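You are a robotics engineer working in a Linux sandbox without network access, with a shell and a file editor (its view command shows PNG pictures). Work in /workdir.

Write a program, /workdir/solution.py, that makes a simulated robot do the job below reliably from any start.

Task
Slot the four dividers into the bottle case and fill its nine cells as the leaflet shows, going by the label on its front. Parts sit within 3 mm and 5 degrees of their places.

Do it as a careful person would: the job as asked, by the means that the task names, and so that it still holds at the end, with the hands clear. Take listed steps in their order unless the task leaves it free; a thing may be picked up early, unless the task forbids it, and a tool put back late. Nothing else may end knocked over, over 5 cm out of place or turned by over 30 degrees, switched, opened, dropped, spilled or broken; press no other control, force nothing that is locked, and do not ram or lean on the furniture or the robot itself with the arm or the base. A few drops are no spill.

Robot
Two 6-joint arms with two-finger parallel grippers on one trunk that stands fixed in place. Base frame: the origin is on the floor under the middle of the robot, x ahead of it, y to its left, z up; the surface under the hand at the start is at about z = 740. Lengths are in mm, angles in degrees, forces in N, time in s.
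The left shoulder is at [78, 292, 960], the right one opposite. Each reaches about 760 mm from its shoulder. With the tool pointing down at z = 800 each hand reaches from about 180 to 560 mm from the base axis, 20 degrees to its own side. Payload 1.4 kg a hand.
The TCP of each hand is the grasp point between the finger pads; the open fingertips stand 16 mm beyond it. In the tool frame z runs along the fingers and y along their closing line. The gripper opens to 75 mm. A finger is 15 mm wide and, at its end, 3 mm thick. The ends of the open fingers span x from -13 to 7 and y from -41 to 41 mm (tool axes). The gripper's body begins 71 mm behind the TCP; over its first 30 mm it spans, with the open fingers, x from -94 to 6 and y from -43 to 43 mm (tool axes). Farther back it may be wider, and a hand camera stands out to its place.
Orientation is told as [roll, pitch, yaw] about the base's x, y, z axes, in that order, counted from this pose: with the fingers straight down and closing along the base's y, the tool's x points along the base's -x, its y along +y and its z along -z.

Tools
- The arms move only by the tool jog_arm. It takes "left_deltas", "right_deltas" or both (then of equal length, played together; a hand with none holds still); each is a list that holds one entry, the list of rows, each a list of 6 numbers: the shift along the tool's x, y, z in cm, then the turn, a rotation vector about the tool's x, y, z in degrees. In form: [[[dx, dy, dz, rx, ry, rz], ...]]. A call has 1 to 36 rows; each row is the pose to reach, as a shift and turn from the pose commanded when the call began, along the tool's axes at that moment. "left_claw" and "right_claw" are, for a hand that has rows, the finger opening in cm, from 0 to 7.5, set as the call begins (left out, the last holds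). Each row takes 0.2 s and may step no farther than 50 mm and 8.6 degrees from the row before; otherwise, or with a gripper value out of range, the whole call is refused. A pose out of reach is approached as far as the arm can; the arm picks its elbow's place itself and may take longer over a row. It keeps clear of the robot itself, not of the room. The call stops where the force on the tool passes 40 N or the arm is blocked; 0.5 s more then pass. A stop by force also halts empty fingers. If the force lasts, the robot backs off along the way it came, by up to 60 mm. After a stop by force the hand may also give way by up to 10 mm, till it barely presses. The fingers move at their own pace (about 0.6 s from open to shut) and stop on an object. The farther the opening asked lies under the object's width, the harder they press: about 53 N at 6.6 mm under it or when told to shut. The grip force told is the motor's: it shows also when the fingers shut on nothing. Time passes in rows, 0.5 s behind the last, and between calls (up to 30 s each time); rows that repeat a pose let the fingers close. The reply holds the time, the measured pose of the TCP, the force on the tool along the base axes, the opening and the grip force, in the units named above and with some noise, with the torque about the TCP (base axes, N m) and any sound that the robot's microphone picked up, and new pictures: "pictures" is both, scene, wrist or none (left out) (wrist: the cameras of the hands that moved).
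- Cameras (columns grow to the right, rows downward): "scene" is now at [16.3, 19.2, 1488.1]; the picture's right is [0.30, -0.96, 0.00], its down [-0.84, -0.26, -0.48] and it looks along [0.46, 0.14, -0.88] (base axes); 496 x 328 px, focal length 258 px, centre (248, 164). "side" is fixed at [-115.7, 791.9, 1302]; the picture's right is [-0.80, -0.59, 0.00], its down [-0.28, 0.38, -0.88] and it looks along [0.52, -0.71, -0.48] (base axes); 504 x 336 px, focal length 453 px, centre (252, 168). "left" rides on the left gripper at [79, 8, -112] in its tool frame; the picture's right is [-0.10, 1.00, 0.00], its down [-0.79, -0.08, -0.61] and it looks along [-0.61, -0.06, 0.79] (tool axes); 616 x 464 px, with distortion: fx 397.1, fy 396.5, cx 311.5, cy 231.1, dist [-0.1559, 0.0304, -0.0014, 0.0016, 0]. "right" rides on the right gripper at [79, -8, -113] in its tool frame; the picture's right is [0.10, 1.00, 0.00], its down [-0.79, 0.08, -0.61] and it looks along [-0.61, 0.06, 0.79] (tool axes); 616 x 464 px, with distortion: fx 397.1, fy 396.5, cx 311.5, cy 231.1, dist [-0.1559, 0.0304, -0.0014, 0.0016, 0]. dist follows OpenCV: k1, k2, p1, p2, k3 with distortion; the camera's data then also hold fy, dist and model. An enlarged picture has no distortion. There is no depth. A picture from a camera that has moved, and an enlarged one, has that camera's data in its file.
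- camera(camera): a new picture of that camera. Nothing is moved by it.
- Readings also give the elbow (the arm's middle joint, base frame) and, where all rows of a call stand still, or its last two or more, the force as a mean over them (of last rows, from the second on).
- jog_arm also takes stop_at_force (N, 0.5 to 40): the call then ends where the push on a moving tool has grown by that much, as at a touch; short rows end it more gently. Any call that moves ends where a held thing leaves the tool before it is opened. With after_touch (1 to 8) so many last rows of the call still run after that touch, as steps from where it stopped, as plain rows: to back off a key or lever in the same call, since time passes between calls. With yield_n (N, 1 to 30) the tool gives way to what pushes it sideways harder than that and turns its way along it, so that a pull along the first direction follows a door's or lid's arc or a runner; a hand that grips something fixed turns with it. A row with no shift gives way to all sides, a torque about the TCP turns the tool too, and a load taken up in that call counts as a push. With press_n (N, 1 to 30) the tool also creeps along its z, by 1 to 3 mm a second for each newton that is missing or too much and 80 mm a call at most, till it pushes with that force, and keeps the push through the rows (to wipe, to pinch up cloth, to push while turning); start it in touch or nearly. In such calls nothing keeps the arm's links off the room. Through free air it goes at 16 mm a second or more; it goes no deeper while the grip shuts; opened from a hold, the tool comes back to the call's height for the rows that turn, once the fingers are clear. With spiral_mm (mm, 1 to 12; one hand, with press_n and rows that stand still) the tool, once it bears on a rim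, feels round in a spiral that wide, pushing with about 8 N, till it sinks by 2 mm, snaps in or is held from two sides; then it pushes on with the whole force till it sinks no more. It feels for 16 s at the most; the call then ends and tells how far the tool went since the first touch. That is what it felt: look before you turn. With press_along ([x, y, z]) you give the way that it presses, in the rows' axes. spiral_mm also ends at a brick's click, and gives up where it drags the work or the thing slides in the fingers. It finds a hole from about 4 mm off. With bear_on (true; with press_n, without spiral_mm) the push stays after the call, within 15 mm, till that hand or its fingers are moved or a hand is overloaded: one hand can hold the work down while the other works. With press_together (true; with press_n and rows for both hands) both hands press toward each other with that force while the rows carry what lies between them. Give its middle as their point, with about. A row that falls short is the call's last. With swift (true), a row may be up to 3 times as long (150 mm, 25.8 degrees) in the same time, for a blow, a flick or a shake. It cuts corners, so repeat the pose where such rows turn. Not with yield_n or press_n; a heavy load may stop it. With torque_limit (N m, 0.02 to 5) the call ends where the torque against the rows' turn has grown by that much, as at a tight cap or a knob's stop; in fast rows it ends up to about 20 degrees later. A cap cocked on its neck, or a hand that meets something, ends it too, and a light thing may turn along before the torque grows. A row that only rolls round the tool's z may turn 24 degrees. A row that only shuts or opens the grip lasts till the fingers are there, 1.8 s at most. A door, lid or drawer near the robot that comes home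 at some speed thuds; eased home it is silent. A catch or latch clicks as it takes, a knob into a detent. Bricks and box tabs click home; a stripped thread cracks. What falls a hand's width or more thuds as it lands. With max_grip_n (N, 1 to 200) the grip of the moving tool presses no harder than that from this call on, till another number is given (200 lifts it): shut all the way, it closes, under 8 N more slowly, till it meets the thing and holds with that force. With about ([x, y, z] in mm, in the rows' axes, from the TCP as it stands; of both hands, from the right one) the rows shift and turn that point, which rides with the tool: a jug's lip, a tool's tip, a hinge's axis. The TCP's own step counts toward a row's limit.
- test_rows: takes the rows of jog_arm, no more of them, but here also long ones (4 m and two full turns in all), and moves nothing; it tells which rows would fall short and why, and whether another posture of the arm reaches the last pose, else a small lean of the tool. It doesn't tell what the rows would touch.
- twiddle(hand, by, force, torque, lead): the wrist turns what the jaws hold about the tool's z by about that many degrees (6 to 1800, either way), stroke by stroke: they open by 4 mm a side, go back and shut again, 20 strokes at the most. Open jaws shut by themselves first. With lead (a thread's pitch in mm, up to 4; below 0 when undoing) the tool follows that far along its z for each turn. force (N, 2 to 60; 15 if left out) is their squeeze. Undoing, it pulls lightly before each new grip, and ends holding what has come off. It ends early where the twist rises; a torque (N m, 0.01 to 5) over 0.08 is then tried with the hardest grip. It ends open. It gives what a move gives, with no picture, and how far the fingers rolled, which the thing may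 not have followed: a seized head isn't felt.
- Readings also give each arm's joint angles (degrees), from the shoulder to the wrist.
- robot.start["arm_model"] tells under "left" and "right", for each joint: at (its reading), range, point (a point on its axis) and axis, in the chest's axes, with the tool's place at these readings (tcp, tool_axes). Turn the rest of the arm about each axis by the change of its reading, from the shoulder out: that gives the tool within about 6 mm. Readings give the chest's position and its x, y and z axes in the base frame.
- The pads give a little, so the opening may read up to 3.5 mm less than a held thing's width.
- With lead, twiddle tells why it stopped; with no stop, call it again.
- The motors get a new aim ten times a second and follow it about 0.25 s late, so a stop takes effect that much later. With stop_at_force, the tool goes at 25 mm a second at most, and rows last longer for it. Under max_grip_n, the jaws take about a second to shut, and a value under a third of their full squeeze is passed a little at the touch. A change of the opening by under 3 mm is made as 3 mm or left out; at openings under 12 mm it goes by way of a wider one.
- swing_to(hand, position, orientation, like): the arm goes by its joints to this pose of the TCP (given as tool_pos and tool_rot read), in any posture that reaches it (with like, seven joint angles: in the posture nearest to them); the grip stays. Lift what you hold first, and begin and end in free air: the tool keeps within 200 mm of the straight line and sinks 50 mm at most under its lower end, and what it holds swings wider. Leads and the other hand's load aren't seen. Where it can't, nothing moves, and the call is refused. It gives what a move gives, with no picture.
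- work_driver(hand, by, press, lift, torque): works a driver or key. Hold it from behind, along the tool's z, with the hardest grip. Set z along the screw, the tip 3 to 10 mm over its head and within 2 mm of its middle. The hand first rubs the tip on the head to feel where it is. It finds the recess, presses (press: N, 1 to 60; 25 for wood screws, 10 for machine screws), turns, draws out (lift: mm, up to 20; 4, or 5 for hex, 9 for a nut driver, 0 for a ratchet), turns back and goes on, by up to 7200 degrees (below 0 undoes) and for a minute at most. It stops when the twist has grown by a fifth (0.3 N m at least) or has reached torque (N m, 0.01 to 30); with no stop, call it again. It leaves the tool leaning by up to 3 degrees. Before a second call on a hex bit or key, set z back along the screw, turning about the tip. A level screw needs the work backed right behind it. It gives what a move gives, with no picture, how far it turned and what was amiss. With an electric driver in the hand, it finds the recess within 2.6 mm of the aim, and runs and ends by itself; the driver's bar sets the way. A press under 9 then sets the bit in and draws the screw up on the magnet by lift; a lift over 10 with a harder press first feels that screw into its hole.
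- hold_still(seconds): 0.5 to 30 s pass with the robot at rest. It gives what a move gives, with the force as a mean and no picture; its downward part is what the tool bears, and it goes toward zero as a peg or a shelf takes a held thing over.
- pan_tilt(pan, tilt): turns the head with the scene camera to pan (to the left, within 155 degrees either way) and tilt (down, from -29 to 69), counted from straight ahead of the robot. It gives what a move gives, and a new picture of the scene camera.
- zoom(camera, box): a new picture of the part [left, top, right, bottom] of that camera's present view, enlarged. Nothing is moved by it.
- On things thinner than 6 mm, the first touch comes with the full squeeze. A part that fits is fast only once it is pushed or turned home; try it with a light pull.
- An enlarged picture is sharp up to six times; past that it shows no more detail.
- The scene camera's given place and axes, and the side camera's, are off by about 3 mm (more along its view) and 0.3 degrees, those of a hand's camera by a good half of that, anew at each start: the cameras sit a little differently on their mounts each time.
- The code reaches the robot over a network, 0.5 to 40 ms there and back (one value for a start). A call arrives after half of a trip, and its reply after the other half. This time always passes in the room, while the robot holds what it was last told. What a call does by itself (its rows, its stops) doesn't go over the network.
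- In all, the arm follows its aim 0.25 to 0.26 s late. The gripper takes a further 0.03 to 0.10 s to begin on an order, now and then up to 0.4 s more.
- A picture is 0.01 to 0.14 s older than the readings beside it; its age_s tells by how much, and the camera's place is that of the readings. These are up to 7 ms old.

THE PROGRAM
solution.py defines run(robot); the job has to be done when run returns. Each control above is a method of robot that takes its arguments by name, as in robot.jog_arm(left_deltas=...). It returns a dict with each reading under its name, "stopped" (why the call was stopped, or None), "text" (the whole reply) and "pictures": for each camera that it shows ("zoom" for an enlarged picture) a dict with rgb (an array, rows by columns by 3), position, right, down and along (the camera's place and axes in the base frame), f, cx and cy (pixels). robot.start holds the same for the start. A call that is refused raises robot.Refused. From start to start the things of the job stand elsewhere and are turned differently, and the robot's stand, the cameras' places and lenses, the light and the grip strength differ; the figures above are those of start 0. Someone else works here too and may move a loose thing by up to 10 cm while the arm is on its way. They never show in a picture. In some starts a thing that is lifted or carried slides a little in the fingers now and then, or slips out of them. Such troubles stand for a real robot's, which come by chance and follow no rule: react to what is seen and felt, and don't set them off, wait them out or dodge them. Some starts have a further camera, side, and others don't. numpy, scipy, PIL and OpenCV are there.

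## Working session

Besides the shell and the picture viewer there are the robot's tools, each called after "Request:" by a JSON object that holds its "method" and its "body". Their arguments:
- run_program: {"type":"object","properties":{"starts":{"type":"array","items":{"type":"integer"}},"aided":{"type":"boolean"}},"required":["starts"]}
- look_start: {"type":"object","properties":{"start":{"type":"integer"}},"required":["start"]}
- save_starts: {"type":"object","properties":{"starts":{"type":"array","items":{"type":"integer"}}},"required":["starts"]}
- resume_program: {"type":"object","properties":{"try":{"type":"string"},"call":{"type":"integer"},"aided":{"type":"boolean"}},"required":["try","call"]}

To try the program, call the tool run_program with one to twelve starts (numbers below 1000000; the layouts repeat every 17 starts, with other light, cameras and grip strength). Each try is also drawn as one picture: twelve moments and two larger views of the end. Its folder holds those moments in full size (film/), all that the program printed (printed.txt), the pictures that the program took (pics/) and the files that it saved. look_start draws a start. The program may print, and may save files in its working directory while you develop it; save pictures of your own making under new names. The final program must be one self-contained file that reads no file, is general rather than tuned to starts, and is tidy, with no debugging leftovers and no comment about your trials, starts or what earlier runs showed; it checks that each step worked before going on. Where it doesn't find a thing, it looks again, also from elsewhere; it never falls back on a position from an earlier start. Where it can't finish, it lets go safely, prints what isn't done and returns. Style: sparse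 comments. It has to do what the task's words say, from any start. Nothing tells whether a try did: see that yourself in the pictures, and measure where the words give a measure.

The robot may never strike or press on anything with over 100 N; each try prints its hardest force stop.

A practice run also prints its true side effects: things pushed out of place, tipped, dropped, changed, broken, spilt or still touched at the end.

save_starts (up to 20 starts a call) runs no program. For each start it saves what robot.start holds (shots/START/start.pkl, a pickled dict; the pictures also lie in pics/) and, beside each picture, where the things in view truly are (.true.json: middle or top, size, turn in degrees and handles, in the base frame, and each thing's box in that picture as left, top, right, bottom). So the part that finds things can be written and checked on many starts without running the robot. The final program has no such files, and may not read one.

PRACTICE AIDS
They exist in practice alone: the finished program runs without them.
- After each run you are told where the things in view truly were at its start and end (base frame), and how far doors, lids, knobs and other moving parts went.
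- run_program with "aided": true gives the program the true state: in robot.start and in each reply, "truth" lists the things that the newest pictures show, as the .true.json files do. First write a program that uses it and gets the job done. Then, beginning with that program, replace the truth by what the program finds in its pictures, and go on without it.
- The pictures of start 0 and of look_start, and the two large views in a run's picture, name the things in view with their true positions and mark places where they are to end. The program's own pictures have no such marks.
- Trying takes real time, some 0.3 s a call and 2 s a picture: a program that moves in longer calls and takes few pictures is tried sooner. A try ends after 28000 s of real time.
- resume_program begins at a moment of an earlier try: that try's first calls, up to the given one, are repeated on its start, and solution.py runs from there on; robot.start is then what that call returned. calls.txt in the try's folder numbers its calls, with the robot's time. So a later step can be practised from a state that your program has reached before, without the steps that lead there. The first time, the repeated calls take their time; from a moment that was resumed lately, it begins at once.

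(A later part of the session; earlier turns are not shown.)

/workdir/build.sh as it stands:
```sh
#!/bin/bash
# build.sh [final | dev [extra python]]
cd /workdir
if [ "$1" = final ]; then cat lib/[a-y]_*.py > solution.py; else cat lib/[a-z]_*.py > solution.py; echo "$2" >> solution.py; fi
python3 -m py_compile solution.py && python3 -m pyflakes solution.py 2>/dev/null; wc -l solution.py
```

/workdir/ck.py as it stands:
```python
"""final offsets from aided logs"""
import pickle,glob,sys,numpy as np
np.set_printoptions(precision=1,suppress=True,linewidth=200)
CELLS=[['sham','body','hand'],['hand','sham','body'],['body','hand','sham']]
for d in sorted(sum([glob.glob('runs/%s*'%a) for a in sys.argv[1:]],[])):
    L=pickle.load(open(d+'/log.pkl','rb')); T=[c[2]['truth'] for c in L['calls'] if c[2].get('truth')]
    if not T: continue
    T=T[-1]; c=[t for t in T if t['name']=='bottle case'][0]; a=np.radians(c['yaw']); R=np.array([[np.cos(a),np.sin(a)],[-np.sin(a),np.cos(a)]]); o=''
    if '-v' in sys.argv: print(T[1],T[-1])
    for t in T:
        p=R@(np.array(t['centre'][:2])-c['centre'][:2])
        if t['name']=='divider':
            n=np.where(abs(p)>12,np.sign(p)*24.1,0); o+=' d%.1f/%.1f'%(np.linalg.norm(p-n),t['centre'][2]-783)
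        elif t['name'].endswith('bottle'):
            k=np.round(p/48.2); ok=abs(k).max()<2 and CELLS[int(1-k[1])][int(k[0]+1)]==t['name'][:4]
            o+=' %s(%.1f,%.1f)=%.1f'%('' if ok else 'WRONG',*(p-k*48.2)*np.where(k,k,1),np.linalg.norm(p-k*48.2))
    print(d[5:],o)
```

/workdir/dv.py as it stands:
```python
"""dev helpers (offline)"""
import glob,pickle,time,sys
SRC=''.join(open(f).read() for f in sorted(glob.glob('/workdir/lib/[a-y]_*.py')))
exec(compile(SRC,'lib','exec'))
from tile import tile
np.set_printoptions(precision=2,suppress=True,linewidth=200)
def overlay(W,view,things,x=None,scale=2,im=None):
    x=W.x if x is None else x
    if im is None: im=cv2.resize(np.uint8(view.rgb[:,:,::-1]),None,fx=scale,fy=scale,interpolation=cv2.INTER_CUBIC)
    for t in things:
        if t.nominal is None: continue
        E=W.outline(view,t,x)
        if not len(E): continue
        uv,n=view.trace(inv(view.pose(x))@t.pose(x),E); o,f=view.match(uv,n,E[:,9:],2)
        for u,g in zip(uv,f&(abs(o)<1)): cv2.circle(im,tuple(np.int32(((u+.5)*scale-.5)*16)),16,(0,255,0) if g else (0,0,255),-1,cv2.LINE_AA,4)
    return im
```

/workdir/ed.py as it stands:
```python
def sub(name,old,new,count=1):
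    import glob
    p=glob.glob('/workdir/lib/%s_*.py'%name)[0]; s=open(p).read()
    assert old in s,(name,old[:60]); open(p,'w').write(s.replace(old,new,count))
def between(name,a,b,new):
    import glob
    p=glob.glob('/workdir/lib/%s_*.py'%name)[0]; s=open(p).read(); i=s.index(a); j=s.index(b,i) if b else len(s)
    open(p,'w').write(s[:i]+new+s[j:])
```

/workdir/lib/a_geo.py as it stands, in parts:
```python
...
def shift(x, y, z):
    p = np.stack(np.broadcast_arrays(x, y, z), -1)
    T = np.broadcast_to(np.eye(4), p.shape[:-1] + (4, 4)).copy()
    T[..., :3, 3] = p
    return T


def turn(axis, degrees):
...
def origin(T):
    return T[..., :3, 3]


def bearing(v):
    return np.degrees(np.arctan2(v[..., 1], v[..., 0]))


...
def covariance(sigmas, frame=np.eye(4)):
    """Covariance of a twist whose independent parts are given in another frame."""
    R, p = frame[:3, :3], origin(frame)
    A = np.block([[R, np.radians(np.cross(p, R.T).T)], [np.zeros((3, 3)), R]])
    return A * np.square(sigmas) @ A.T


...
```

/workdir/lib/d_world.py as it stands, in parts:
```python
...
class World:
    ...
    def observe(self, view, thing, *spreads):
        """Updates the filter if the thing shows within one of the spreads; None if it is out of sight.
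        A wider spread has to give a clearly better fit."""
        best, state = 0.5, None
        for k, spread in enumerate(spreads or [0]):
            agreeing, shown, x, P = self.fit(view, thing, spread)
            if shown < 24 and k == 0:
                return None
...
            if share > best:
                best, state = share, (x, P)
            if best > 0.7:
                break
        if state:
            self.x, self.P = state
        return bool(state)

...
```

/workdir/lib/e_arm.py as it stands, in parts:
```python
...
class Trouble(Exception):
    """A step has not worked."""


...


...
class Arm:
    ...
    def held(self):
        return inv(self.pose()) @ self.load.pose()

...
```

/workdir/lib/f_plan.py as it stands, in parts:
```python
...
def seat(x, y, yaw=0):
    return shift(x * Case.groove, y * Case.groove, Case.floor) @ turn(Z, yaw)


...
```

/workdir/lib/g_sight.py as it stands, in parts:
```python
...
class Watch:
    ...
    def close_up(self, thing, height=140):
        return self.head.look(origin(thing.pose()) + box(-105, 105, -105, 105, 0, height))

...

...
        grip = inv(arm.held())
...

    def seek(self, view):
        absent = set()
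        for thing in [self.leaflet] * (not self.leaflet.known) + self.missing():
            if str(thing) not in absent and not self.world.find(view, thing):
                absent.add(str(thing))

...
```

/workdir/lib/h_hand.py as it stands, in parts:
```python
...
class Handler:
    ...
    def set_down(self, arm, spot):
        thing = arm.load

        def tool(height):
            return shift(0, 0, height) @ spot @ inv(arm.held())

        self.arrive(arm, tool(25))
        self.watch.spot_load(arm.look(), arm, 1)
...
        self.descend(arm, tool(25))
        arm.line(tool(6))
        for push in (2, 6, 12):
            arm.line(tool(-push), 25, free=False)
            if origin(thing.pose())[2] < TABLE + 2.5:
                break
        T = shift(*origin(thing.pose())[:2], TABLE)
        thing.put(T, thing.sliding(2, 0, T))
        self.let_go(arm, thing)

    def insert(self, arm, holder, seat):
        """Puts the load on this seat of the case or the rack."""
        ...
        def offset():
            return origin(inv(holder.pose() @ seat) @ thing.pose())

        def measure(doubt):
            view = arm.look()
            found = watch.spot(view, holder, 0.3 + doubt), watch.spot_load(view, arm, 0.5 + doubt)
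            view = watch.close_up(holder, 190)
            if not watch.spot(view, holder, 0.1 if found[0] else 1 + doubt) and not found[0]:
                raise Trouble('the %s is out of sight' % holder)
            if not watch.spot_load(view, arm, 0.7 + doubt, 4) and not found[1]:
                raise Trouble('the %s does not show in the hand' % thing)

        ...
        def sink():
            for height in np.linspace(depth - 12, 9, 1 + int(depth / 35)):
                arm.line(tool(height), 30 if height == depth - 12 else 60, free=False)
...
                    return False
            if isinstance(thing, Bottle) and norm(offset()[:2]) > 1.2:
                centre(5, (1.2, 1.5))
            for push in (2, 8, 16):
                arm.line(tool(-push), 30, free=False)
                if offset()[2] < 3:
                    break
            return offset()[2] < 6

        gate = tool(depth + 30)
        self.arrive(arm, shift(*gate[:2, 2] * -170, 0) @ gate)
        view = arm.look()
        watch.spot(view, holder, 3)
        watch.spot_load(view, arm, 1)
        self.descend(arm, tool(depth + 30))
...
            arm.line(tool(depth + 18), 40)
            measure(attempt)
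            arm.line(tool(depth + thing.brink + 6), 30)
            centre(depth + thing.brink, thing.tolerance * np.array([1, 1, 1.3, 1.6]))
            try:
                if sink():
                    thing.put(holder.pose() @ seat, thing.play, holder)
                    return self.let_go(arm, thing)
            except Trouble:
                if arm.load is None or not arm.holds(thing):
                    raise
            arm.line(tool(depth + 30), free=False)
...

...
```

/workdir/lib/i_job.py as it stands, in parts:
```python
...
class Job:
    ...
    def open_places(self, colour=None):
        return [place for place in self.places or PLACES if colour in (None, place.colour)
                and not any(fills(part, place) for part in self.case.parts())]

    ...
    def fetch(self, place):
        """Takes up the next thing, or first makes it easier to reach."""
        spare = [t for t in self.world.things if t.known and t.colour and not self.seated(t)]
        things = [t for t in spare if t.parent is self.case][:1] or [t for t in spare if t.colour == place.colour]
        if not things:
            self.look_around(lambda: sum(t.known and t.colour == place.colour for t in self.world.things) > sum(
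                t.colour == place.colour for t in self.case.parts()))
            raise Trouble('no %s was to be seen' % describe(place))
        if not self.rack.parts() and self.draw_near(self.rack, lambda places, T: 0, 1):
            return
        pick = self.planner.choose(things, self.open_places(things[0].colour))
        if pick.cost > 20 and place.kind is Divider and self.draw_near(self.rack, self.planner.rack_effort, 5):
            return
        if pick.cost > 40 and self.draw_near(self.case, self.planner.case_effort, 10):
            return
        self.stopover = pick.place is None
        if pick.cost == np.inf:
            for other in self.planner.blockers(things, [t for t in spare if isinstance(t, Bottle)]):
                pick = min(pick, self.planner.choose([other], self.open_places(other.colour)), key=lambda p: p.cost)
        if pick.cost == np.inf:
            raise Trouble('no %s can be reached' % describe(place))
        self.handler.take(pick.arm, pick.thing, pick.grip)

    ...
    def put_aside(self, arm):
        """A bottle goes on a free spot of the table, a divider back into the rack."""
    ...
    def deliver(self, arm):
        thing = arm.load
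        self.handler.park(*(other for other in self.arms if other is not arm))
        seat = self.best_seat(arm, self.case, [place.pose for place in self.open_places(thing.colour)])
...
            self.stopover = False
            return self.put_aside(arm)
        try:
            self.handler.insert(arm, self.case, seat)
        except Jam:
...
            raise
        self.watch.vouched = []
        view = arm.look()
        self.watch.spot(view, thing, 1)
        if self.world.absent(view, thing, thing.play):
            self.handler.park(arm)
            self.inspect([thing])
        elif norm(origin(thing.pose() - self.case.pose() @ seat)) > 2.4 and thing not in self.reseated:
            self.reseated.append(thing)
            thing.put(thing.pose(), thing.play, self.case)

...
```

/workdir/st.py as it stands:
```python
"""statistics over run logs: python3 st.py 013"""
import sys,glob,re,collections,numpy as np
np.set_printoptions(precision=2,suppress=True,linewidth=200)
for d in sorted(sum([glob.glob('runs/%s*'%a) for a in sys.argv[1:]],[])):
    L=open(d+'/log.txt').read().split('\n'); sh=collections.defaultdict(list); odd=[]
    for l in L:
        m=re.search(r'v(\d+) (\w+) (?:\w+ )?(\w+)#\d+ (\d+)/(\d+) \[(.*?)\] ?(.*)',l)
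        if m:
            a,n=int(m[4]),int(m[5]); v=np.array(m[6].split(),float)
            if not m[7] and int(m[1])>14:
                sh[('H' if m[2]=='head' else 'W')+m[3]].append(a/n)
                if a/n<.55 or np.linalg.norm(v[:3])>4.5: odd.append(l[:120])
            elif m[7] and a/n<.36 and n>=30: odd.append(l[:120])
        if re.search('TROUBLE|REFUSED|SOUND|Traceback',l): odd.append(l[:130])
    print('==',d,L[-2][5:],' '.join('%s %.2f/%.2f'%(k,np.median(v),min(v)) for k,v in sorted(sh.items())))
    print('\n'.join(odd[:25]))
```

```bash
cd /workdir && export OMP_NUM_THREADS=1 && python3 - <<'EOF'
from ed import *
sub('d',"share = agreeing / max(shown, 24) - 0.08 * k","share = agreeing / max(shown, 24) - 0.15 * k")
between('g',"    def spot_load(","    def seek(",'''    def spot_load(self, view, arm, *slips):
        """Measures anew how the load sits in the fingers, where it slides mostly downward."""
        grip = inv(arm.held())
        pads, sigmas = shift(*origin(grip)) @ turn(Z, bearing(grip[:3, 1]) - 90), np.array([1, 0.1, 3, 0.2, 1.5, 0.1])
        return self.world.observe(view, arm.load, *(covariance(k * sigmas, pads) for k in slips))

''')
sub('h',"self.watch.spot_load(self.watch.close_up(thing), arm, 0.1)","self.watch.spot_load(self.watch.close_up(thing), arm, 0.7, 4)")
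sub('h',"watch.spot_load(view, arm, 0.1 if found[1] else 1 + doubt) and","watch.spot_load(view, arm, 0.7 + doubt, 4) and")
sub('h',"if offset()[2] > height + 8:","if offset()[2] > height + 6:")
sub('h',"for attempt in range(4):","for attempt in range(3):")
sub('h',"raise Trouble('the %s does not go in' % thing)","raise Jam('the %s does not go in' % thing)")
sub('e','''    """A step has not worked."""
''','''    """A step has not worked."""


class Jam(Trouble):
    """The load does not go into its seat."""
''')
sub('i',"        self.stopover = pick.place is None or pick.place.colour != place.colour\n","        self.stopover = pick.place is None\n")
sub('i','''        if seat is None or self.stopover:
            return self.put_aside(arm)
        self.handler.insert(arm, self.case, seat)
''','''        if seat is None or self.stopover or thing.colour != self.open_places()[0].colour:
            self.stopover = False
            return self.put_aside(arm)
        try:
            self.handler.insert(arm, self.case, seat)
        except Jam:
            self.stopover = True
            raise
''')
EOF
cat ed.py; grep -n "def spot_load" -A8 lib/g_sight.py; ./build.sh dev
```

```text
def sub(name,old,new,count=1):
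    import glob
    p=glob.glob('/workdir/lib/%s_*.py'%name)[0]; s=open(p).read()
    assert old in s,(name,old[:60]); open(p,'w').write(s.replace(old,new,count))
def between(name,a,b,new):
    import glob
    p=glob.glob('/workdir/lib/%s_*.py'%name)[0]; s=open(p).read(); i=s.index(a); j=s.index(b,i) if b else len(s)
    open(p,'w').write(s[:i]+new+s[j:])
121:    def spot_load(self, view, arm, *slips):
122-        """Measures anew how the load sits in the fingers, where it slides mostly downward."""
123-        grip = inv(arm.held())
124-        pads, sigmas = shift(*origin(grip)) @ turn(Z, bearing(grip[:3, 1]) - 90), np.array([1, 0.1, 3, 0.2, 1.5, 0.1])
125-        return self.world.observe(view, arm.load, *(covariance(k * sigmas, pads) for k in slips))
126-
127-    def seek(self, view):
128-        absent = set()
129-        for thing in [self.leaflet] * (not self.leaflet.known) + self.missing():
1850 solution.py
```

Request:
{"method": "run_program", "body": {"starts": [44,45,46,47], "aided": true}}

```text
start 44: the program ran to its end; ended at 865 s after 520 calls; force stops 0; side effects: none; picture: runs/016_start44/film.png
truly, at the start (base frame, mm): bottle case middle [488.0, 154.0, 783.0], turned -66.0 degrees; divider middle [468.0, 471.0, 785.0], turned -126.0 degrees; divider middle [509.0, 442.0, 785.0], turned -126.0 degrees; divider middle [549.0, 413.0, 785.0], turned -126.0 degrees; divider middle [590.0, 384.0, 785.0], turned -126.0 degrees; body wash bottle middle [395.0, -2.0, 808.0], turned -154.0 degrees; shampoo bottle middle [347.0, -125.0, 808.0], turned 94.0 degrees; hand lotion bottle middle [433.0, -114.0, 808.0], turned -126.0 degrees; shampoo bottle middle [536.0, -60.0, 808.0], turned -32.0 degrees; hand lotion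 bottle middle [503.0, -144.0, 808.0], turned -94.0 degrees; body wash bottle middle [440.0, -233.0, 808.0], turned -40.0 degrees; hand lotion bottle middle [648.0, -62.0, 808.0], turned -64.0 degrees; body wash bottle middle [690.0, -160.0, 808.0], turned -40.0 degrees; shampoo bottle middle [657.0, -251.0, 808.0], turned -46.0 degrees; divider holder middle [529.0, 428.0, 754.0], turned -126.0 degrees
truly, at the end (base frame, mm): bottle case middle [444.0, 173.0, 783.0], turned -67.0 degrees; divider middle [422.0, 164.0, 783.0], turned 114.0 degrees; divider middle [466.0, 183.0, 783.0], turned 113.0 degrees; divider middle [434.0, 196.0, 783.0], turned -157.0 degrees; divider middle [453.0, 152.0, 783.0], turned -157.0 degrees; body wash bottle middle [382.0, 198.0, 812.0], turned -130.0 degrees; shampoo bottle middle [443.0, 174.0, 812.0], turned 137.0 degrees; hand lotion bottle middle [506.0, 149.0, 812.0], turned -103.0 degrees; shampoo bottle middle [421.0, 111.0, 812.0], turned -8.0 degrees; hand lotion bottle middle [400.0, 154.0, 812.0], turned -91.0 degrees; body wash bottle middle [462.0, 130.0, 812.0], turned 23.0 degrees; hand lotion bottle middle [426.0, 218.0, 812.0], turned 29.0 degrees; body wash bottle middle [487.0, 193.0, 812.0], turned 23.0 degrees; shampoo bottle middle [468.0, 237.0, 812.0], turned -12.0 degrees; divider holder middle [529.0, 427.0, 754.0], turned -126.0 degrees
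 520  865.2 END done filled 13 calls 520 pics 142 real 1112 cpu 54

start 45: the program ran to its end; ended at 800 s after 490 calls; force stops 0; side effects: none; picture: runs/016_start45/film.png
truly, at the start (base frame, mm): bottle case middle [392.0, 57.0, 783.0], turned -101.0 degrees; divider middle [286.0, 326.0, 785.0], turned -118.0 degrees; divider middle [330.0, 302.0, 785.0], turned -118.0 degrees; divider middle [374.0, 279.0, 785.0], turned -118.0 degrees; divider middle [418.0, 255.0, 785.0], turned -118.0 degrees; body wash bottle middle [390.0, -117.0, 808.0], turned 97.0 degrees; shampoo bottle middle [234.0, -201.0, 808.0], turned -142.0 degrees; hand lotion bottle middle [272.0, -280.0, 808.0], turned -120.0 degrees; shampoo bottle middle [351.0, -228.0, 808.0], turned -139.0 degrees; hand lotion bottle middle [389.0, -307.0, 808.0], turned 85.0 degrees; body wash bottle middle [238.0, -374.0, 808.0], turned -44.0 degrees; hand lotion bottle middle [489.0, -118.0, 808.0], turned -67.0 degrees; body wash bottle middle [513.0, -288.0, 808.0], turned -21.0 degrees; shampoo bottle middle [527.0, -391.0, 808.0], turned -27.0 degrees; divider holder middle [352.0, 291.0, 754.0], turned -118.0 degrees; leaflet middle [722.0, -51.0, 873.0], turned -72.0 degrees
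truly, at the end (base frame, mm): bottle case middle [387.0, 59.0, 783.0], turned -99.0 degrees; divider middle [363.0, 62.0, 783.0], turned 81.0 degrees; divider middle [412.0, 54.0, 783.0], turned 81.0 degrees; divider middle [391.0, 82.0, 783.0], turned 171.0 degrees; divider middle [384.0, 35.0, 783.0], turned 171.0 degrees; body wash bottle middle [381.0, 10.0, 812.0], turned 147.0 degrees; shampoo bottle middle [386.0, 60.0, 812.0], turned -172.0 degrees; hand lotion bottle middle [429.0, 4.0, 812.0], turned -109.0 degrees; shampoo bottle middle [333.0, 20.0, 812.0], turned -108.0 degrees; hand lotion bottle middle [341.0, 67.0, 812.0], turned 163.0 degrees; body wash bottle middle [436.0, 51.0, 812.0], turned -13.0 degrees; hand lotion bottle middle [398.0, 107.0, 812.0], turned -46.0 degrees; body wash bottle middle [349.0, 114.0, 812.0], turned 30.0 degrees; shampoo bottle middle [444.0, 100.0, 812.0], turned 26.0 degrees; divider holder middle [353.0, 291.0, 754.0], turned -118.0 degrees
 490  800.0 END done filled 13 calls 490 pics 132 real 1102 cpu 51
Trouble: stopped in row 7 (right hand): the held thing left the tool; the commanded pose is now the measured one

start 46: the program ran to its end; ended at 841 s after 493 calls; force stops 0; side effects: none; picture: runs/016_start46/film.png
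truly, at the start (base frame, mm): bottle case middle [476.0, 96.0, 783.0], turned 173.0 degrees; divider middle [421.0, 306.0, 785.0], turned -92.0 degrees; divider middle [471.0, 305.0, 785.0], turned -92.0 degrees; divider middle [521.0, 303.0, 785.0], turned -92.0 degrees; divider middle [571.0, 301.0, 785.0], turned -92.0 degrees; body wash bottle middle [306.0, -37.0, 808.0], turned -172.0 degrees; shampoo bottle middle [274.0, -195.0, 808.0], turned -40.0 degrees; hand lotion bottle middle [287.0, -292.0, 808.0], turned -172.0 degrees; shampoo bottle middle [441.0, -88.0, 808.0], turned -85.0 degrees; hand lotion bottle middle [375.0, -162.0, 808.0], turned -74.0 degrees; body wash bottle middle [392.0, -235.0, 808.0], turned 154.0 degrees; hand lotion bottle middle [548.0, -80.0, 808.0], turned -58.0 degrees; body wash bottle middle [481.0, -181.0, 808.0], turned -18.0 degrees; shampoo bottle middle [527.0, -294.0, 808.0], turned 134.0 degrees; divider holder middle [496.0, 304.0, 754.0], turned -92.0 degrees
truly, at the end (base frame, mm): bottle case middle [469.0, 97.0, 783.0], turned 173.0 degrees; divider middle [471.0, 120.0, 783.0], turned 173.0 degrees; divider middle [466.0, 73.0, 783.0], turned 173.0 degrees; divider middle [445.0, 100.0, 783.0], turned 83.0 degrees; divider middle [492.0, 94.0, 783.0], turned 83.0 degrees; body wash bottle middle [523.0, 138.0, 812.0], turned -118.0 degrees; shampoo bottle middle [468.0, 97.0, 812.0], turned 4.0 degrees; hand lotion bottle middle [418.0, 54.0, 812.0], turned -148.0 degrees; shampoo bottle middle [427.0, 150.0, 812.0], turned -62.0 degrees; hand lotion bottle middle [474.0, 143.0, 812.0], turned -31.0 degrees; body wash bottle middle [420.0, 102.0, 812.0], turned 179.0 degrees; hand lotion bottle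 middle [516.0, 91.0, 812.0], turned -25.0 degrees; body wash bottle middle [463.0, 50.0, 812.0], turned -34.0 degrees; shampoo bottle middle [512.0, 44.0, 812.0], turned 168.0 degrees; divider holder middle [496.0, 304.0, 754.0], turned -92.0 degrees
 493  840.8 END done filled 13 calls 493 pics 131 real 1169 cpu 46
Trouble: the case is not where it was

start 47: the program ran to its end; ended at 874 s after 527 calls; force stops 0; side effects: none; picture: runs/016_start47/film.png
truly, at the start (base frame, mm): bottle case middle [389.0, 217.0, 783.0], turned 137.0 degrees; divider middle [390.0, 453.0, 785.0], turned -77.0 degrees; divider middle [439.0, 464.0, 785.0], turned -77.0 degrees; divider middle [488.0, 475.0, 785.0], turned -77.0 degrees; divider middle [537.0, 486.0, 785.0], turned -77.0 degrees; body wash bottle middle [245.0, 58.0, 808.0], turned -136.0 degrees; shampoo bottle middle [285.0, -78.0, 808.0], turned -148.0 degrees; hand lotion bottle middle [248.0, -182.0, 808.0], turned -147.0 degrees; shampoo bottle middle [374.0, -10.0, 808.0], turned -115.0 degrees; hand lotion bottle middle [382.0, -111.0, 808.0], turned -164.0 degrees; body wash bottle middle [325.0, -229.0, 808.0], turned -61.0 degrees; hand lotion bottle middle [480.0, -6.0, 808.0], turned -54.0 degrees; body wash bottle middle [576.0, -102.0, 808.0], turned -23.0 degrees; shampoo bottle middle [502.0, -99.0, 808.0], turned 15.0 degrees; divider holder middle [464.0, 469.0, 754.0], turned -77.0 degrees; leaflet middle [737.0, 210.0, 873.0], turned -104.0 degrees
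truly, at the end (base frame, mm): bottle case middle [384.0, 220.0, 783.0], turned 137.0 degrees; divider middle [368.0, 202.0, 783.0], turned 137.0 degrees; divider middle [400.0, 237.0, 783.0], turned 137.0 degrees; divider middle [366.0, 237.0, 783.0], turned -133.0 degrees; divider middle [401.0, 204.0, 783.0], turned -133.0 degrees; body wash bottle middle [452.0, 224.0, 812.0], turned -99.0 degrees; shampoo bottle middle [382.0, 287.0, 812.0], turned -87.0 degrees; hand lotion bottle middle [315.0, 217.0, 812.0], turned -120.0 degrees; shampoo bottle middle [387.0, 152.0, 812.0], turned -98.0 degrees; hand lotion bottle middle [420.0, 187.0, 812.0], turned -157.0 degrees; body wash bottle middle [351.0, 186.0, 812.0], turned -36.0 degrees; hand lotion bottle middle [415.0, 255.0, 812.0], turned -26.0 degrees; body wash bottle middle [349.0, 252.0, 812.0], turned 35.0 degrees; shampoo bottle middle [383.0, 220.0, 812.0], turned 116.0 degrees; divider holder middle [459.0, 470.0, 754.0], turned -76.0 degrees
 527  873.6 END done filled 13 calls 527 pics 146 real 1243 cpu 58
Trouble: no clear way for the left arm
```

```bash
cd /workdir && export OMP_NUM_THREADS=1 && python3 st.py 016; python3 ck.py 016; for s in 45 46 47; do echo "#### $s"; grep -B9 -A9 TROUBLE runs/016_start$s/log.txt | cut -c1-150; done
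```

```text
== runs/016_start44  865.2 END done filled 13 calls 520 pics 142 real 1112 cpu 54 Hbottle 0.87/0.71 Hcase 0.99/0.87 Hdivider 0.94/0.94 Wbottle 0.92/0.74 Wcase 0.97/0.85 Wdivider 0.89/0.60 Wrack 0.94/0.89

== runs/016_start45  800.0 END done filled 13 calls 490 pics 132 real 1102 cpu 51 Hbottle 0.83/0.71 Hcase 0.99/0.96 Hdivider 0.96/0.88 Wbottle 0.89/0.75 Wcase 0.97/0.71 Wdivider 0.93/0.65 Wrack 0.93/0.89
 274  463.2   TROUBLE stopped in row 7 (right hand): the held thing left the tool; the commanded pose is now the measured one
== runs/016_start46  840.8 END done filled 13 calls 493 pics 131 real 1169 cpu 46 Hbottle 0.89/0.78 Hcase 0.99/0.95 Hdivider 0.81/0.68 Wbottle 0.92/0.81 Wcase 0.98/0.22 Wdivider 0.96/0.69 Wrack 0.95/0.81
  49   97.6   v18 left case#0 135/135 [ 3.1  -1.42  3.04 -0.15 -0.3  -0.17] 
  79  144.5   v27 head brown divider#4 26/33 [-7.    0.65  5.68  0.43  2.63  0.07] 
 156  276.6   v46 left green bottle#7 76/79 [ 1.89 -4.65  0.71 -0.13 -0.02  0.01] 
 186  322.8   v54 left green bottle#9 74/80 [-1.26 -4.74  1.07 -0.18  0.05 -0.  ] 
 232  401.1   v65 head green bottle#8 46/59 [-5.04 -0.07  0.71  0.18  1.65 -0.05] 
 320  556.4   v84 left case#0 21/94 [-1.13  8.61 -0.03  0.02  0.01 -3.92] 
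 320  556.4   v84 left case#0 21/75 [-2.72 29.17 -0.12  0.02  0.02  1.62] 
 320  556.4   TROUBLE the case is not where it was
== runs/016_start47  873.6 END done filled 13 calls 527 pics 146 real 1243 cpu 58 Hbottle 0.93/0.86 Hcase 0.99/0.98 Hdivider 0.93/0.91 Wbottle 0.92/0.78 Wcase 0.99/0.79 Wdivider 0.99/0.75 Wrack 0.95/0.88
  23   46.7   TROUBLE no clear way for the left arm
 384  643.4   v106 right orange bottle#10 38/49 [ 4.13  2.42 -0.47  0.92 -1.16 -0.02] 
 388  648.8   v108 head orange bottle#10 42/49 [-5.34 -3.41  1.06 -1.46  2.35 -0.  ] 
016_start44  d0.5/0.0 d0.6/0.0 d1.0/0.0 d1.3/0.0 (-1.0,-0.9)=1.3 (-1.3,-0.5)=1.4 (-1.9,-0.5)=1.9 (-0.1,-2.8)=2.8 (0.3,-0.3)=0.4 (-1.6,-0.2)=1.6 (0.3,1.0)=1.0 (-1.6,-0.8)=1.8 (1.3,-1.1)=1.7
016_start45  d0.8/0.0 d1.7/0.0 d0.8/0.0 d0.8/0.0 (1.1,1.7)=2.1 (-0.8,-1.1)=1.4 (-0.4,1.9)=1.9 (-1.2,-1.0)=1.6 (-0.7,-1.5)=1.7 (0.2,1.4)=1.5 (0.9,3.4)=3.5 (0.2,-2.1)=2.1 (1.2,1.7)=2.1
016_start46  d1.3/0.0 d0.1/0.0 d0.1/0.0 d0.9/0.0 (0.4,-0.9)=1.0 (1.0,0.1)=1.0 (-2.8,0.7)=2.9 (-0.1,-0.7)=0.7 (0.6,-1.9)=2.0 (1.0,1.0)=1.5 (-0.8,0.2)=0.9 (0.2,-0.8)=0.9 (0.9,-0.8)=1.3
016_start47  d0.6/0.0 d0.8/0.0 d0.7/0.0 d0.8/0.0 (-1.2,1.1)=1.6 (-1.0,-0.6)=1.2 (0.2,1.1)=1.1 (0.4,-0.5)=0.6 (0.6,-0.4)=0.8 (0.9,-0.8)=1.3 (1.2,-1.5)=1.9 (-0.8,0.5)=0.9 (0.7,0.7)=1.0
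#### 45
 260  440.5   line left miss [-0.68 -0.18  1.16] F [-1.0, -1.1, 3.4] w 23.9 offset [-1.6  -0.11 -0.85]
 263  444.4 v74 left case#0 65/65 [ 0.75 -0.42  0.16 -0.02 -0.05 -0.11] 
 263  444.4 v74 left green bottle#9 51/56 [-2.47  0.34  0.24 -0.06 -0.04  0.  ] 
 263  444.4 TAKE right green bottle#7 tilt 35 at [ 523. -387.  740.]
 268  453.2   v76 right green bottle#7 57/59 [ 1.12 -0.84  0.84 -0.18 -0.13  0.01] 
 270  455.3   v77 right green bottle#7 58/63 [-0.88 -0.4   0.17 -0.09 -0.02  0.01] 
 271  457.1   line right miss [0.77 2.9  2.45] F [-7.4, 3.0, -1.1] w 43.9 
 272  459.2   line right miss [ 0.58 -0.02  2.2 ] F [-7.8, 1.9, 0.4] w 43.9 
 274  463.2   STOPPED stopped in row 7 (right hand): the held thing left the tool; the commanded pose is now the measured one
 274  463.2   TROUBLE stopped in row 7 (right hand): the held thing left the tool; the commanded pose is now the measured one
 274  463.2 TAKE_STOCK 
 278  468.6   v78 head green bottle#7 76/86 [ 0.62 -1.9  -0.   -0.    0.   -0.01] 
 278  468.6   -> [('case', [383.0, 64.0, 740.0]), ('rack', [349.0, 297.0, 740.0]), ('green bottle', [521.0, -386.0, 740.0]), ('orange bottle', [385.0,
 278  468.6 TAKE right green bottle#7 tilt 35 at [ 521. -386.  740.]
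 282  474.3   v80 right green bottle#7 57/61 [ 0.77 -0.91  0.32 -0.09 -0.06  0.  ] 
 283  476.7   line right miss [-1.34  0.08 -0.45] F [-0.3, -1.7, 3.0] w 43.6 
 284  478.9   line right miss [ 0.48  0.61 -0.45] F [-7.6, 0.6, 0.1] w 43.6 
 286  482.7   line right miss [-0.88  0.58 -1.39] F [-1.0, 0.5, -5.8] w 23.9 
 286  482.7   -> width 23.9
#### 46
 310  540.2   line left miss [-4.22  1.37 -4.37] F [-3.1, 2.0, 1.9] w 44.0 
 311  542.1   line left miss [-1.11 -3.05  0.34] F [-0.9, -1.0, 3.1] w 44.0 
 312  543.7   line left miss [-1.13 -0.6  -3.69] F [7.9, -6.6, 0.4] w 44.0 
 313  545.2   line left miss [ 1.86 -1.52  1.42] F [2.2, -2.9, -3.0] w 44.0 
 315  550.1   line left miss [ 0.38 -0.48  2.86] F [-10.7, 7.1, -6.6] w 23.9 
 315  550.1   -> width 23.9
 315  550.1 INSERT left orange bottle case seat [-48.2   0.    4. ] tilt 15
 320  556.4   v84 left case#0 21/94 [-1.13  8.61 -0.03  0.02  0.01 -3.92] 
 320  556.4   v84 left case#0 21/75 [-2.72 29.17 -0.12  0.02  0.02  1.62] 
 320  556.4   TROUBLE the case is not where it was
 320  556.4 TAKE_STOCK 
 322  560.6   -> [('case', [480.0, 99.0, 740.0]), ('rack', [511.0, 310.0, 740.0]), ('orange bottle', [493.0, -180.0, 740.0]), ('purple bottle', [560.0
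 322  560.6 INSERT left orange bottle case seat [-48.2   0.    4. ] tilt 15
 325  564.7   v87 left case#0 89/92 [-0.31  0.91 -0.27  0.03  0.02  0.12] 
 325  564.7   v87 left orange bottle#10 60/67 [ 2.05 -0.02  0.44  0.07 -0.54 -0.  ] 
 327  569.2   line left miss [-1.3   0.23 -1.9 ] F [7.0, -5.7, 0.5] w 23.9 offset [-2.25  1.73 94.11]
 328  569.2   v88 left case#0 62/63 [ 0.61  0.05  1.47 -0.07 -0.21  0.15] 
 328  569.2   v88 left orange bottle#10 59/67 [-0.52  0.13 -0.4   0.1   0.3   0.  ] 
 329  569.2   v89 head case#0 152/154 [ 0.64 -0.64 -0.    0.01 -0.02 -0.1 ] 
#### 47
   7    8.2 PREPARE 
   8    8.2   v2 head case#0 247/247 [-0.32  0.15  0.11  0.01  0.05  0.13] 
  10   22.2   v3 right case#0 185/205 [-0.95 29.04 21.86  3.93  0.66 -4.88] 
  12   25.3   v4 right case#0 184/221 [-1.85 -0.45 -4.47 -0.44  0.27 -0.05] 
  14   28.6   v5 right case#0 164/215 [ 1.5   2.05  1.15  0.15  0.03 -0.13] 
  16   31.3   v6 right case#0 229/238 [-0.89  1.19  0.34  0.13  0.05  0.01] 
  18   34.7   v7 right case#0 178/207 [ 0.12  0.56 -0.32  0.01 -0.02  0.01] 
  21   43.4   v8 left case#0 192/193 [-16.13   6.44  -4.74   0.62   4.32  -3.44] 
  23   46.7   v9 left case#0 194/214 [-0.63 -0.14 -4.74 -0.66  0.64 -0.12] 
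  23   46.7   TROUBLE no clear way for the left arm
  23   46.7 TAKE_STOCK 
  25   56.0   -> [('case', [386.0, 215.0, 740.0]), ('rack', [460.0, 469.0, 740.0]), ('green bottle', [371.0, -13.0, 740.0]), ('green bottle', [282.0, 
  25   56.0 PREPARE 
  26   56.0   v11 head case#0 247/247 [-0.17 -0.04  0.17 -0.    0.02  0.  ] 
  29   61.6   v12 left case#0 199/224 [ 3.61 -4.05 -0.99 -0.19 -0.07 -0.35] 
  32   67.0   v13 left case#0 190/198 [-3.66  0.45  0.59  0.19  0.53  0.17] 
  34   73.3   v14 left case#0 198/206 [ 0.67  1.17 -0.39  0.15 -0.11 -0.01] 
  34   73.3   -> (array([-9., -2.,  1., -4.]), [('left', array([-0.55,  0.6 , -0.33, -3.05, -2.93,  2.76]), array([-17.75,   5.01,  -0.7 ,  -0.03,  -0
  34   73.3 TAKE left brown divider#3 tilt 0 at [387. 453. 746.]
```

```bash
cd /workdir && export OMP_NUM_THREADS=1 && python3 t14.py 016_start46 016_start47 2>&1 | python3 -c "
import sys,re
for l in sys.stdin:
    v=[tuple(map(int,m)) for m in re.findall(r'\((-?\d+),(-?\d+),(-?\d+)\)',l)]
    if l.startswith('==') or any(max(map(abs,x))>=3 for x in v) or 'Error' in l: print(l.rstrip()[:220])
"; sed -n '/^ 30[0-9] /,/^ 320/p' runs/016_start46/log.txt | cut -c1-140 | head -20; cat t13.py; python3 rp.py 016_start46 84 27 46 65
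```

```text
== runs/016_start46
brown divider#3 v16h(2,-1,-3) v17l(1,-1,-2) v18l(3,-1,-2) v19h(1,0,0)
white divider#5 v32h(3,-1,-2) v33l(4,-2,-2) v34l(1,-0,-0) v35h(1,-0,0)
white divider#6 v40h(1,3,-3) v41l(2,2,-2) v42l(0,0,1) v43h(-0,-0,1)
green bottle#7 v48h(4,-3,2) v49l(4,-2,1) v50l(1,0,-2) v51h(2,-1,-1)
green bottle#9 v55h(2,-2,2) v56l(3,-2,2) v57l(1,1,-3) v58h(3,-1,-2)
green bottle#8 v62h(0,-3,-0) v63r(0,-3,0) v64r(1,-1,-2) v65h(1,-2,-2)
orange bottle#12 v69h(-1,-0,-3) v70l(-0,-0,-3) v71l(-3,0,-3) v72h(-2,-0,-2)
orange bottle#10 v76h(1,-2,-0) v77r(1,-2,0) v78r(2,2,-1) v79h(3,-0,-2) v83h(23,-15,28) v84l(19,-12,22) v85h(1,0,-1) v86h(4,-1,-0) v87l(4,-1,-1) v88l(2,-1,-3) v89h(2,-1,-2)
orange bottle#11 v93h(1,-1,-1) v94r(1,-1,-0) v95r(2,2,-2) v96h(3,0,-3) v100h(0,-2,-2) v101l(1,-2,-2) v102l(-1,-1,-2) v103h(-0,-1,-1)
purple bottle#15 v108h(1,-3,0) v109l(1,-3,0) v110l(1,0,0) v111h(0,-1,-0)
purple bottle#13 v124h(21,-12,33) v125l(20,-11,29) v126l(0,-2,-1) v127h(1,-1,-1)
== runs/016_start47
brown divider#3 v18h(-4,-1,-1) v19l(-3,-0,-1) v20l(-1,-1,-1) v21h(-2,-1,0)
brown divider#4 v26h(-4,1,-1) v27l(-4,2,-1) v28l(-1,-1,-1) v29h(-2,0,-0)
green bottle#8 v57h(0,-1,1) v58l(0,-1,2) v59l(-1,0,2) v60h(-1,0,2) v64h(3,-0,-0) v65l(3,-0,-1) v66l(1,0,-1) v67h(2,0,-1)
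orange bottle#10 v105h(-0,0,-1) v106r(0,0,-2) v107r(-0,-3,-3) v108h(-1,-2,1)
 300  520.0   line right miss [-0.39 -1.03 -2.36] F [8.7, 6.8, -2.0] w 23.9 offset [-1.21 -1.38  2.64]
 301  521.5   line right miss [-0.56 -1.18  3.13] F [1.8, 1.3, 4.5] w 23.9 offset [-1.52 -1.53  1.13]
 304  526.7 v80 right case#0 66/88 [-0.2   0.    0.08  0.01 -0.03 -0.  ] 
 304  526.7 v80 right orange bottle#10 47/55 [ 1.03 -2.28  0.85  0.02  0.08  0.03] 
 304  526.7 TAKE left orange bottle#10 tilt 15 at [476.  49. 745.]
 309  537.9   v82 left case#0 42/42 [ 0.49 -0.29  0.02 -0.   -0.01 -0.19] 
 309  537.9   v82 left orange bottle#10 58/65 [-0.61  0.47  0.17 -0.03  0.1  -0.01] 
 310  540.2   line left miss [-4.22  1.37 -4.37] F [-3.1, 2.0, 1.9] w 44.0 
 311  542.1   line left miss [-1.11 -3.05  0.34] F [-0.9, -1.0, 3.1] w 44.0 
 312  543.7   line left miss [-1.13 -0.6  -3.69] F [7.9, -6.6, 0.4] w 44.0 
 313  545.2   line left miss [ 1.86 -1.52  1.42] F [2.2, -2.9, -3.0] w 44.0 
 315  550.1   line left miss [ 0.38 -0.48  2.86] F [-10.7, 7.1, -6.6] w 23.9 
 315  550.1   -> width 23.9
 315  550.1 INSERT left orange bottle case seat [-48.2   0.    4. ] tilt 15
 320  556.4   v84 left case#0 21/94 [-1.13  8.61 -0.03  0.02  0.01 -3.92] 
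from rp import *
E=[]
for run in sys.argv[1:]:
    G=Log(run); W=G.W; T=[c[2]['truth'] for c in G.L['calls'] if c[2].get('truth')][-1]; c=[t for t in T if t['name']=='bottle case'][0]
    Ct=shift(*c['centre'][:2],740)@turn(Z,c['yaw']); last=len(G.snaps)-1; out=''
    for k in range(7,16):
        i=min(i for i,S in enumerate(G.snaps) if S['things'][k][1]==('t',0)); res=[]
        for j in (i,last):
            v=G.view(j); t=W.things[k]; case=W.things[0]; W.reset(t.slot,t.play); W.observe(v,case,case.sliding(1,.5)); ok=W.observe(v,t)
            res.append(origin(inv(case.pose())@t.pose()-t.nominal)[:2] if ok else np.full(2,np.nan))
        R=turn(Z,90*round((c['yaw']-bearing(case.pose()[:3,0]))/90)); P=apply(R@inv(Ct),np.array([b['centre'] for b in T if b['name'].endswith('bottle')]))[:,:2]-origin(t.nominal)[:2]
        E.append(np.r_[res[0],res[1],P[norm(P,axis=1).argmin()]])
E=np.array(E); print('rms wrist,head,truth',np.sqrt(np.nanmean(E**2,0))); 
for a,b in((0,2),(0,4),(2,4)): print(a,b,np.sqrt(np.nanmean((E[:,a:a+2]-E[:,b:b+2])**2)))
print(E[np.argsort(-norm(E[:,4:],axis=1))[:8]]); print(np.sort(norm(E[:,:2],axis=1))[-10:],np.sort(norm(E[:,2:4],axis=1))[-10:])
```

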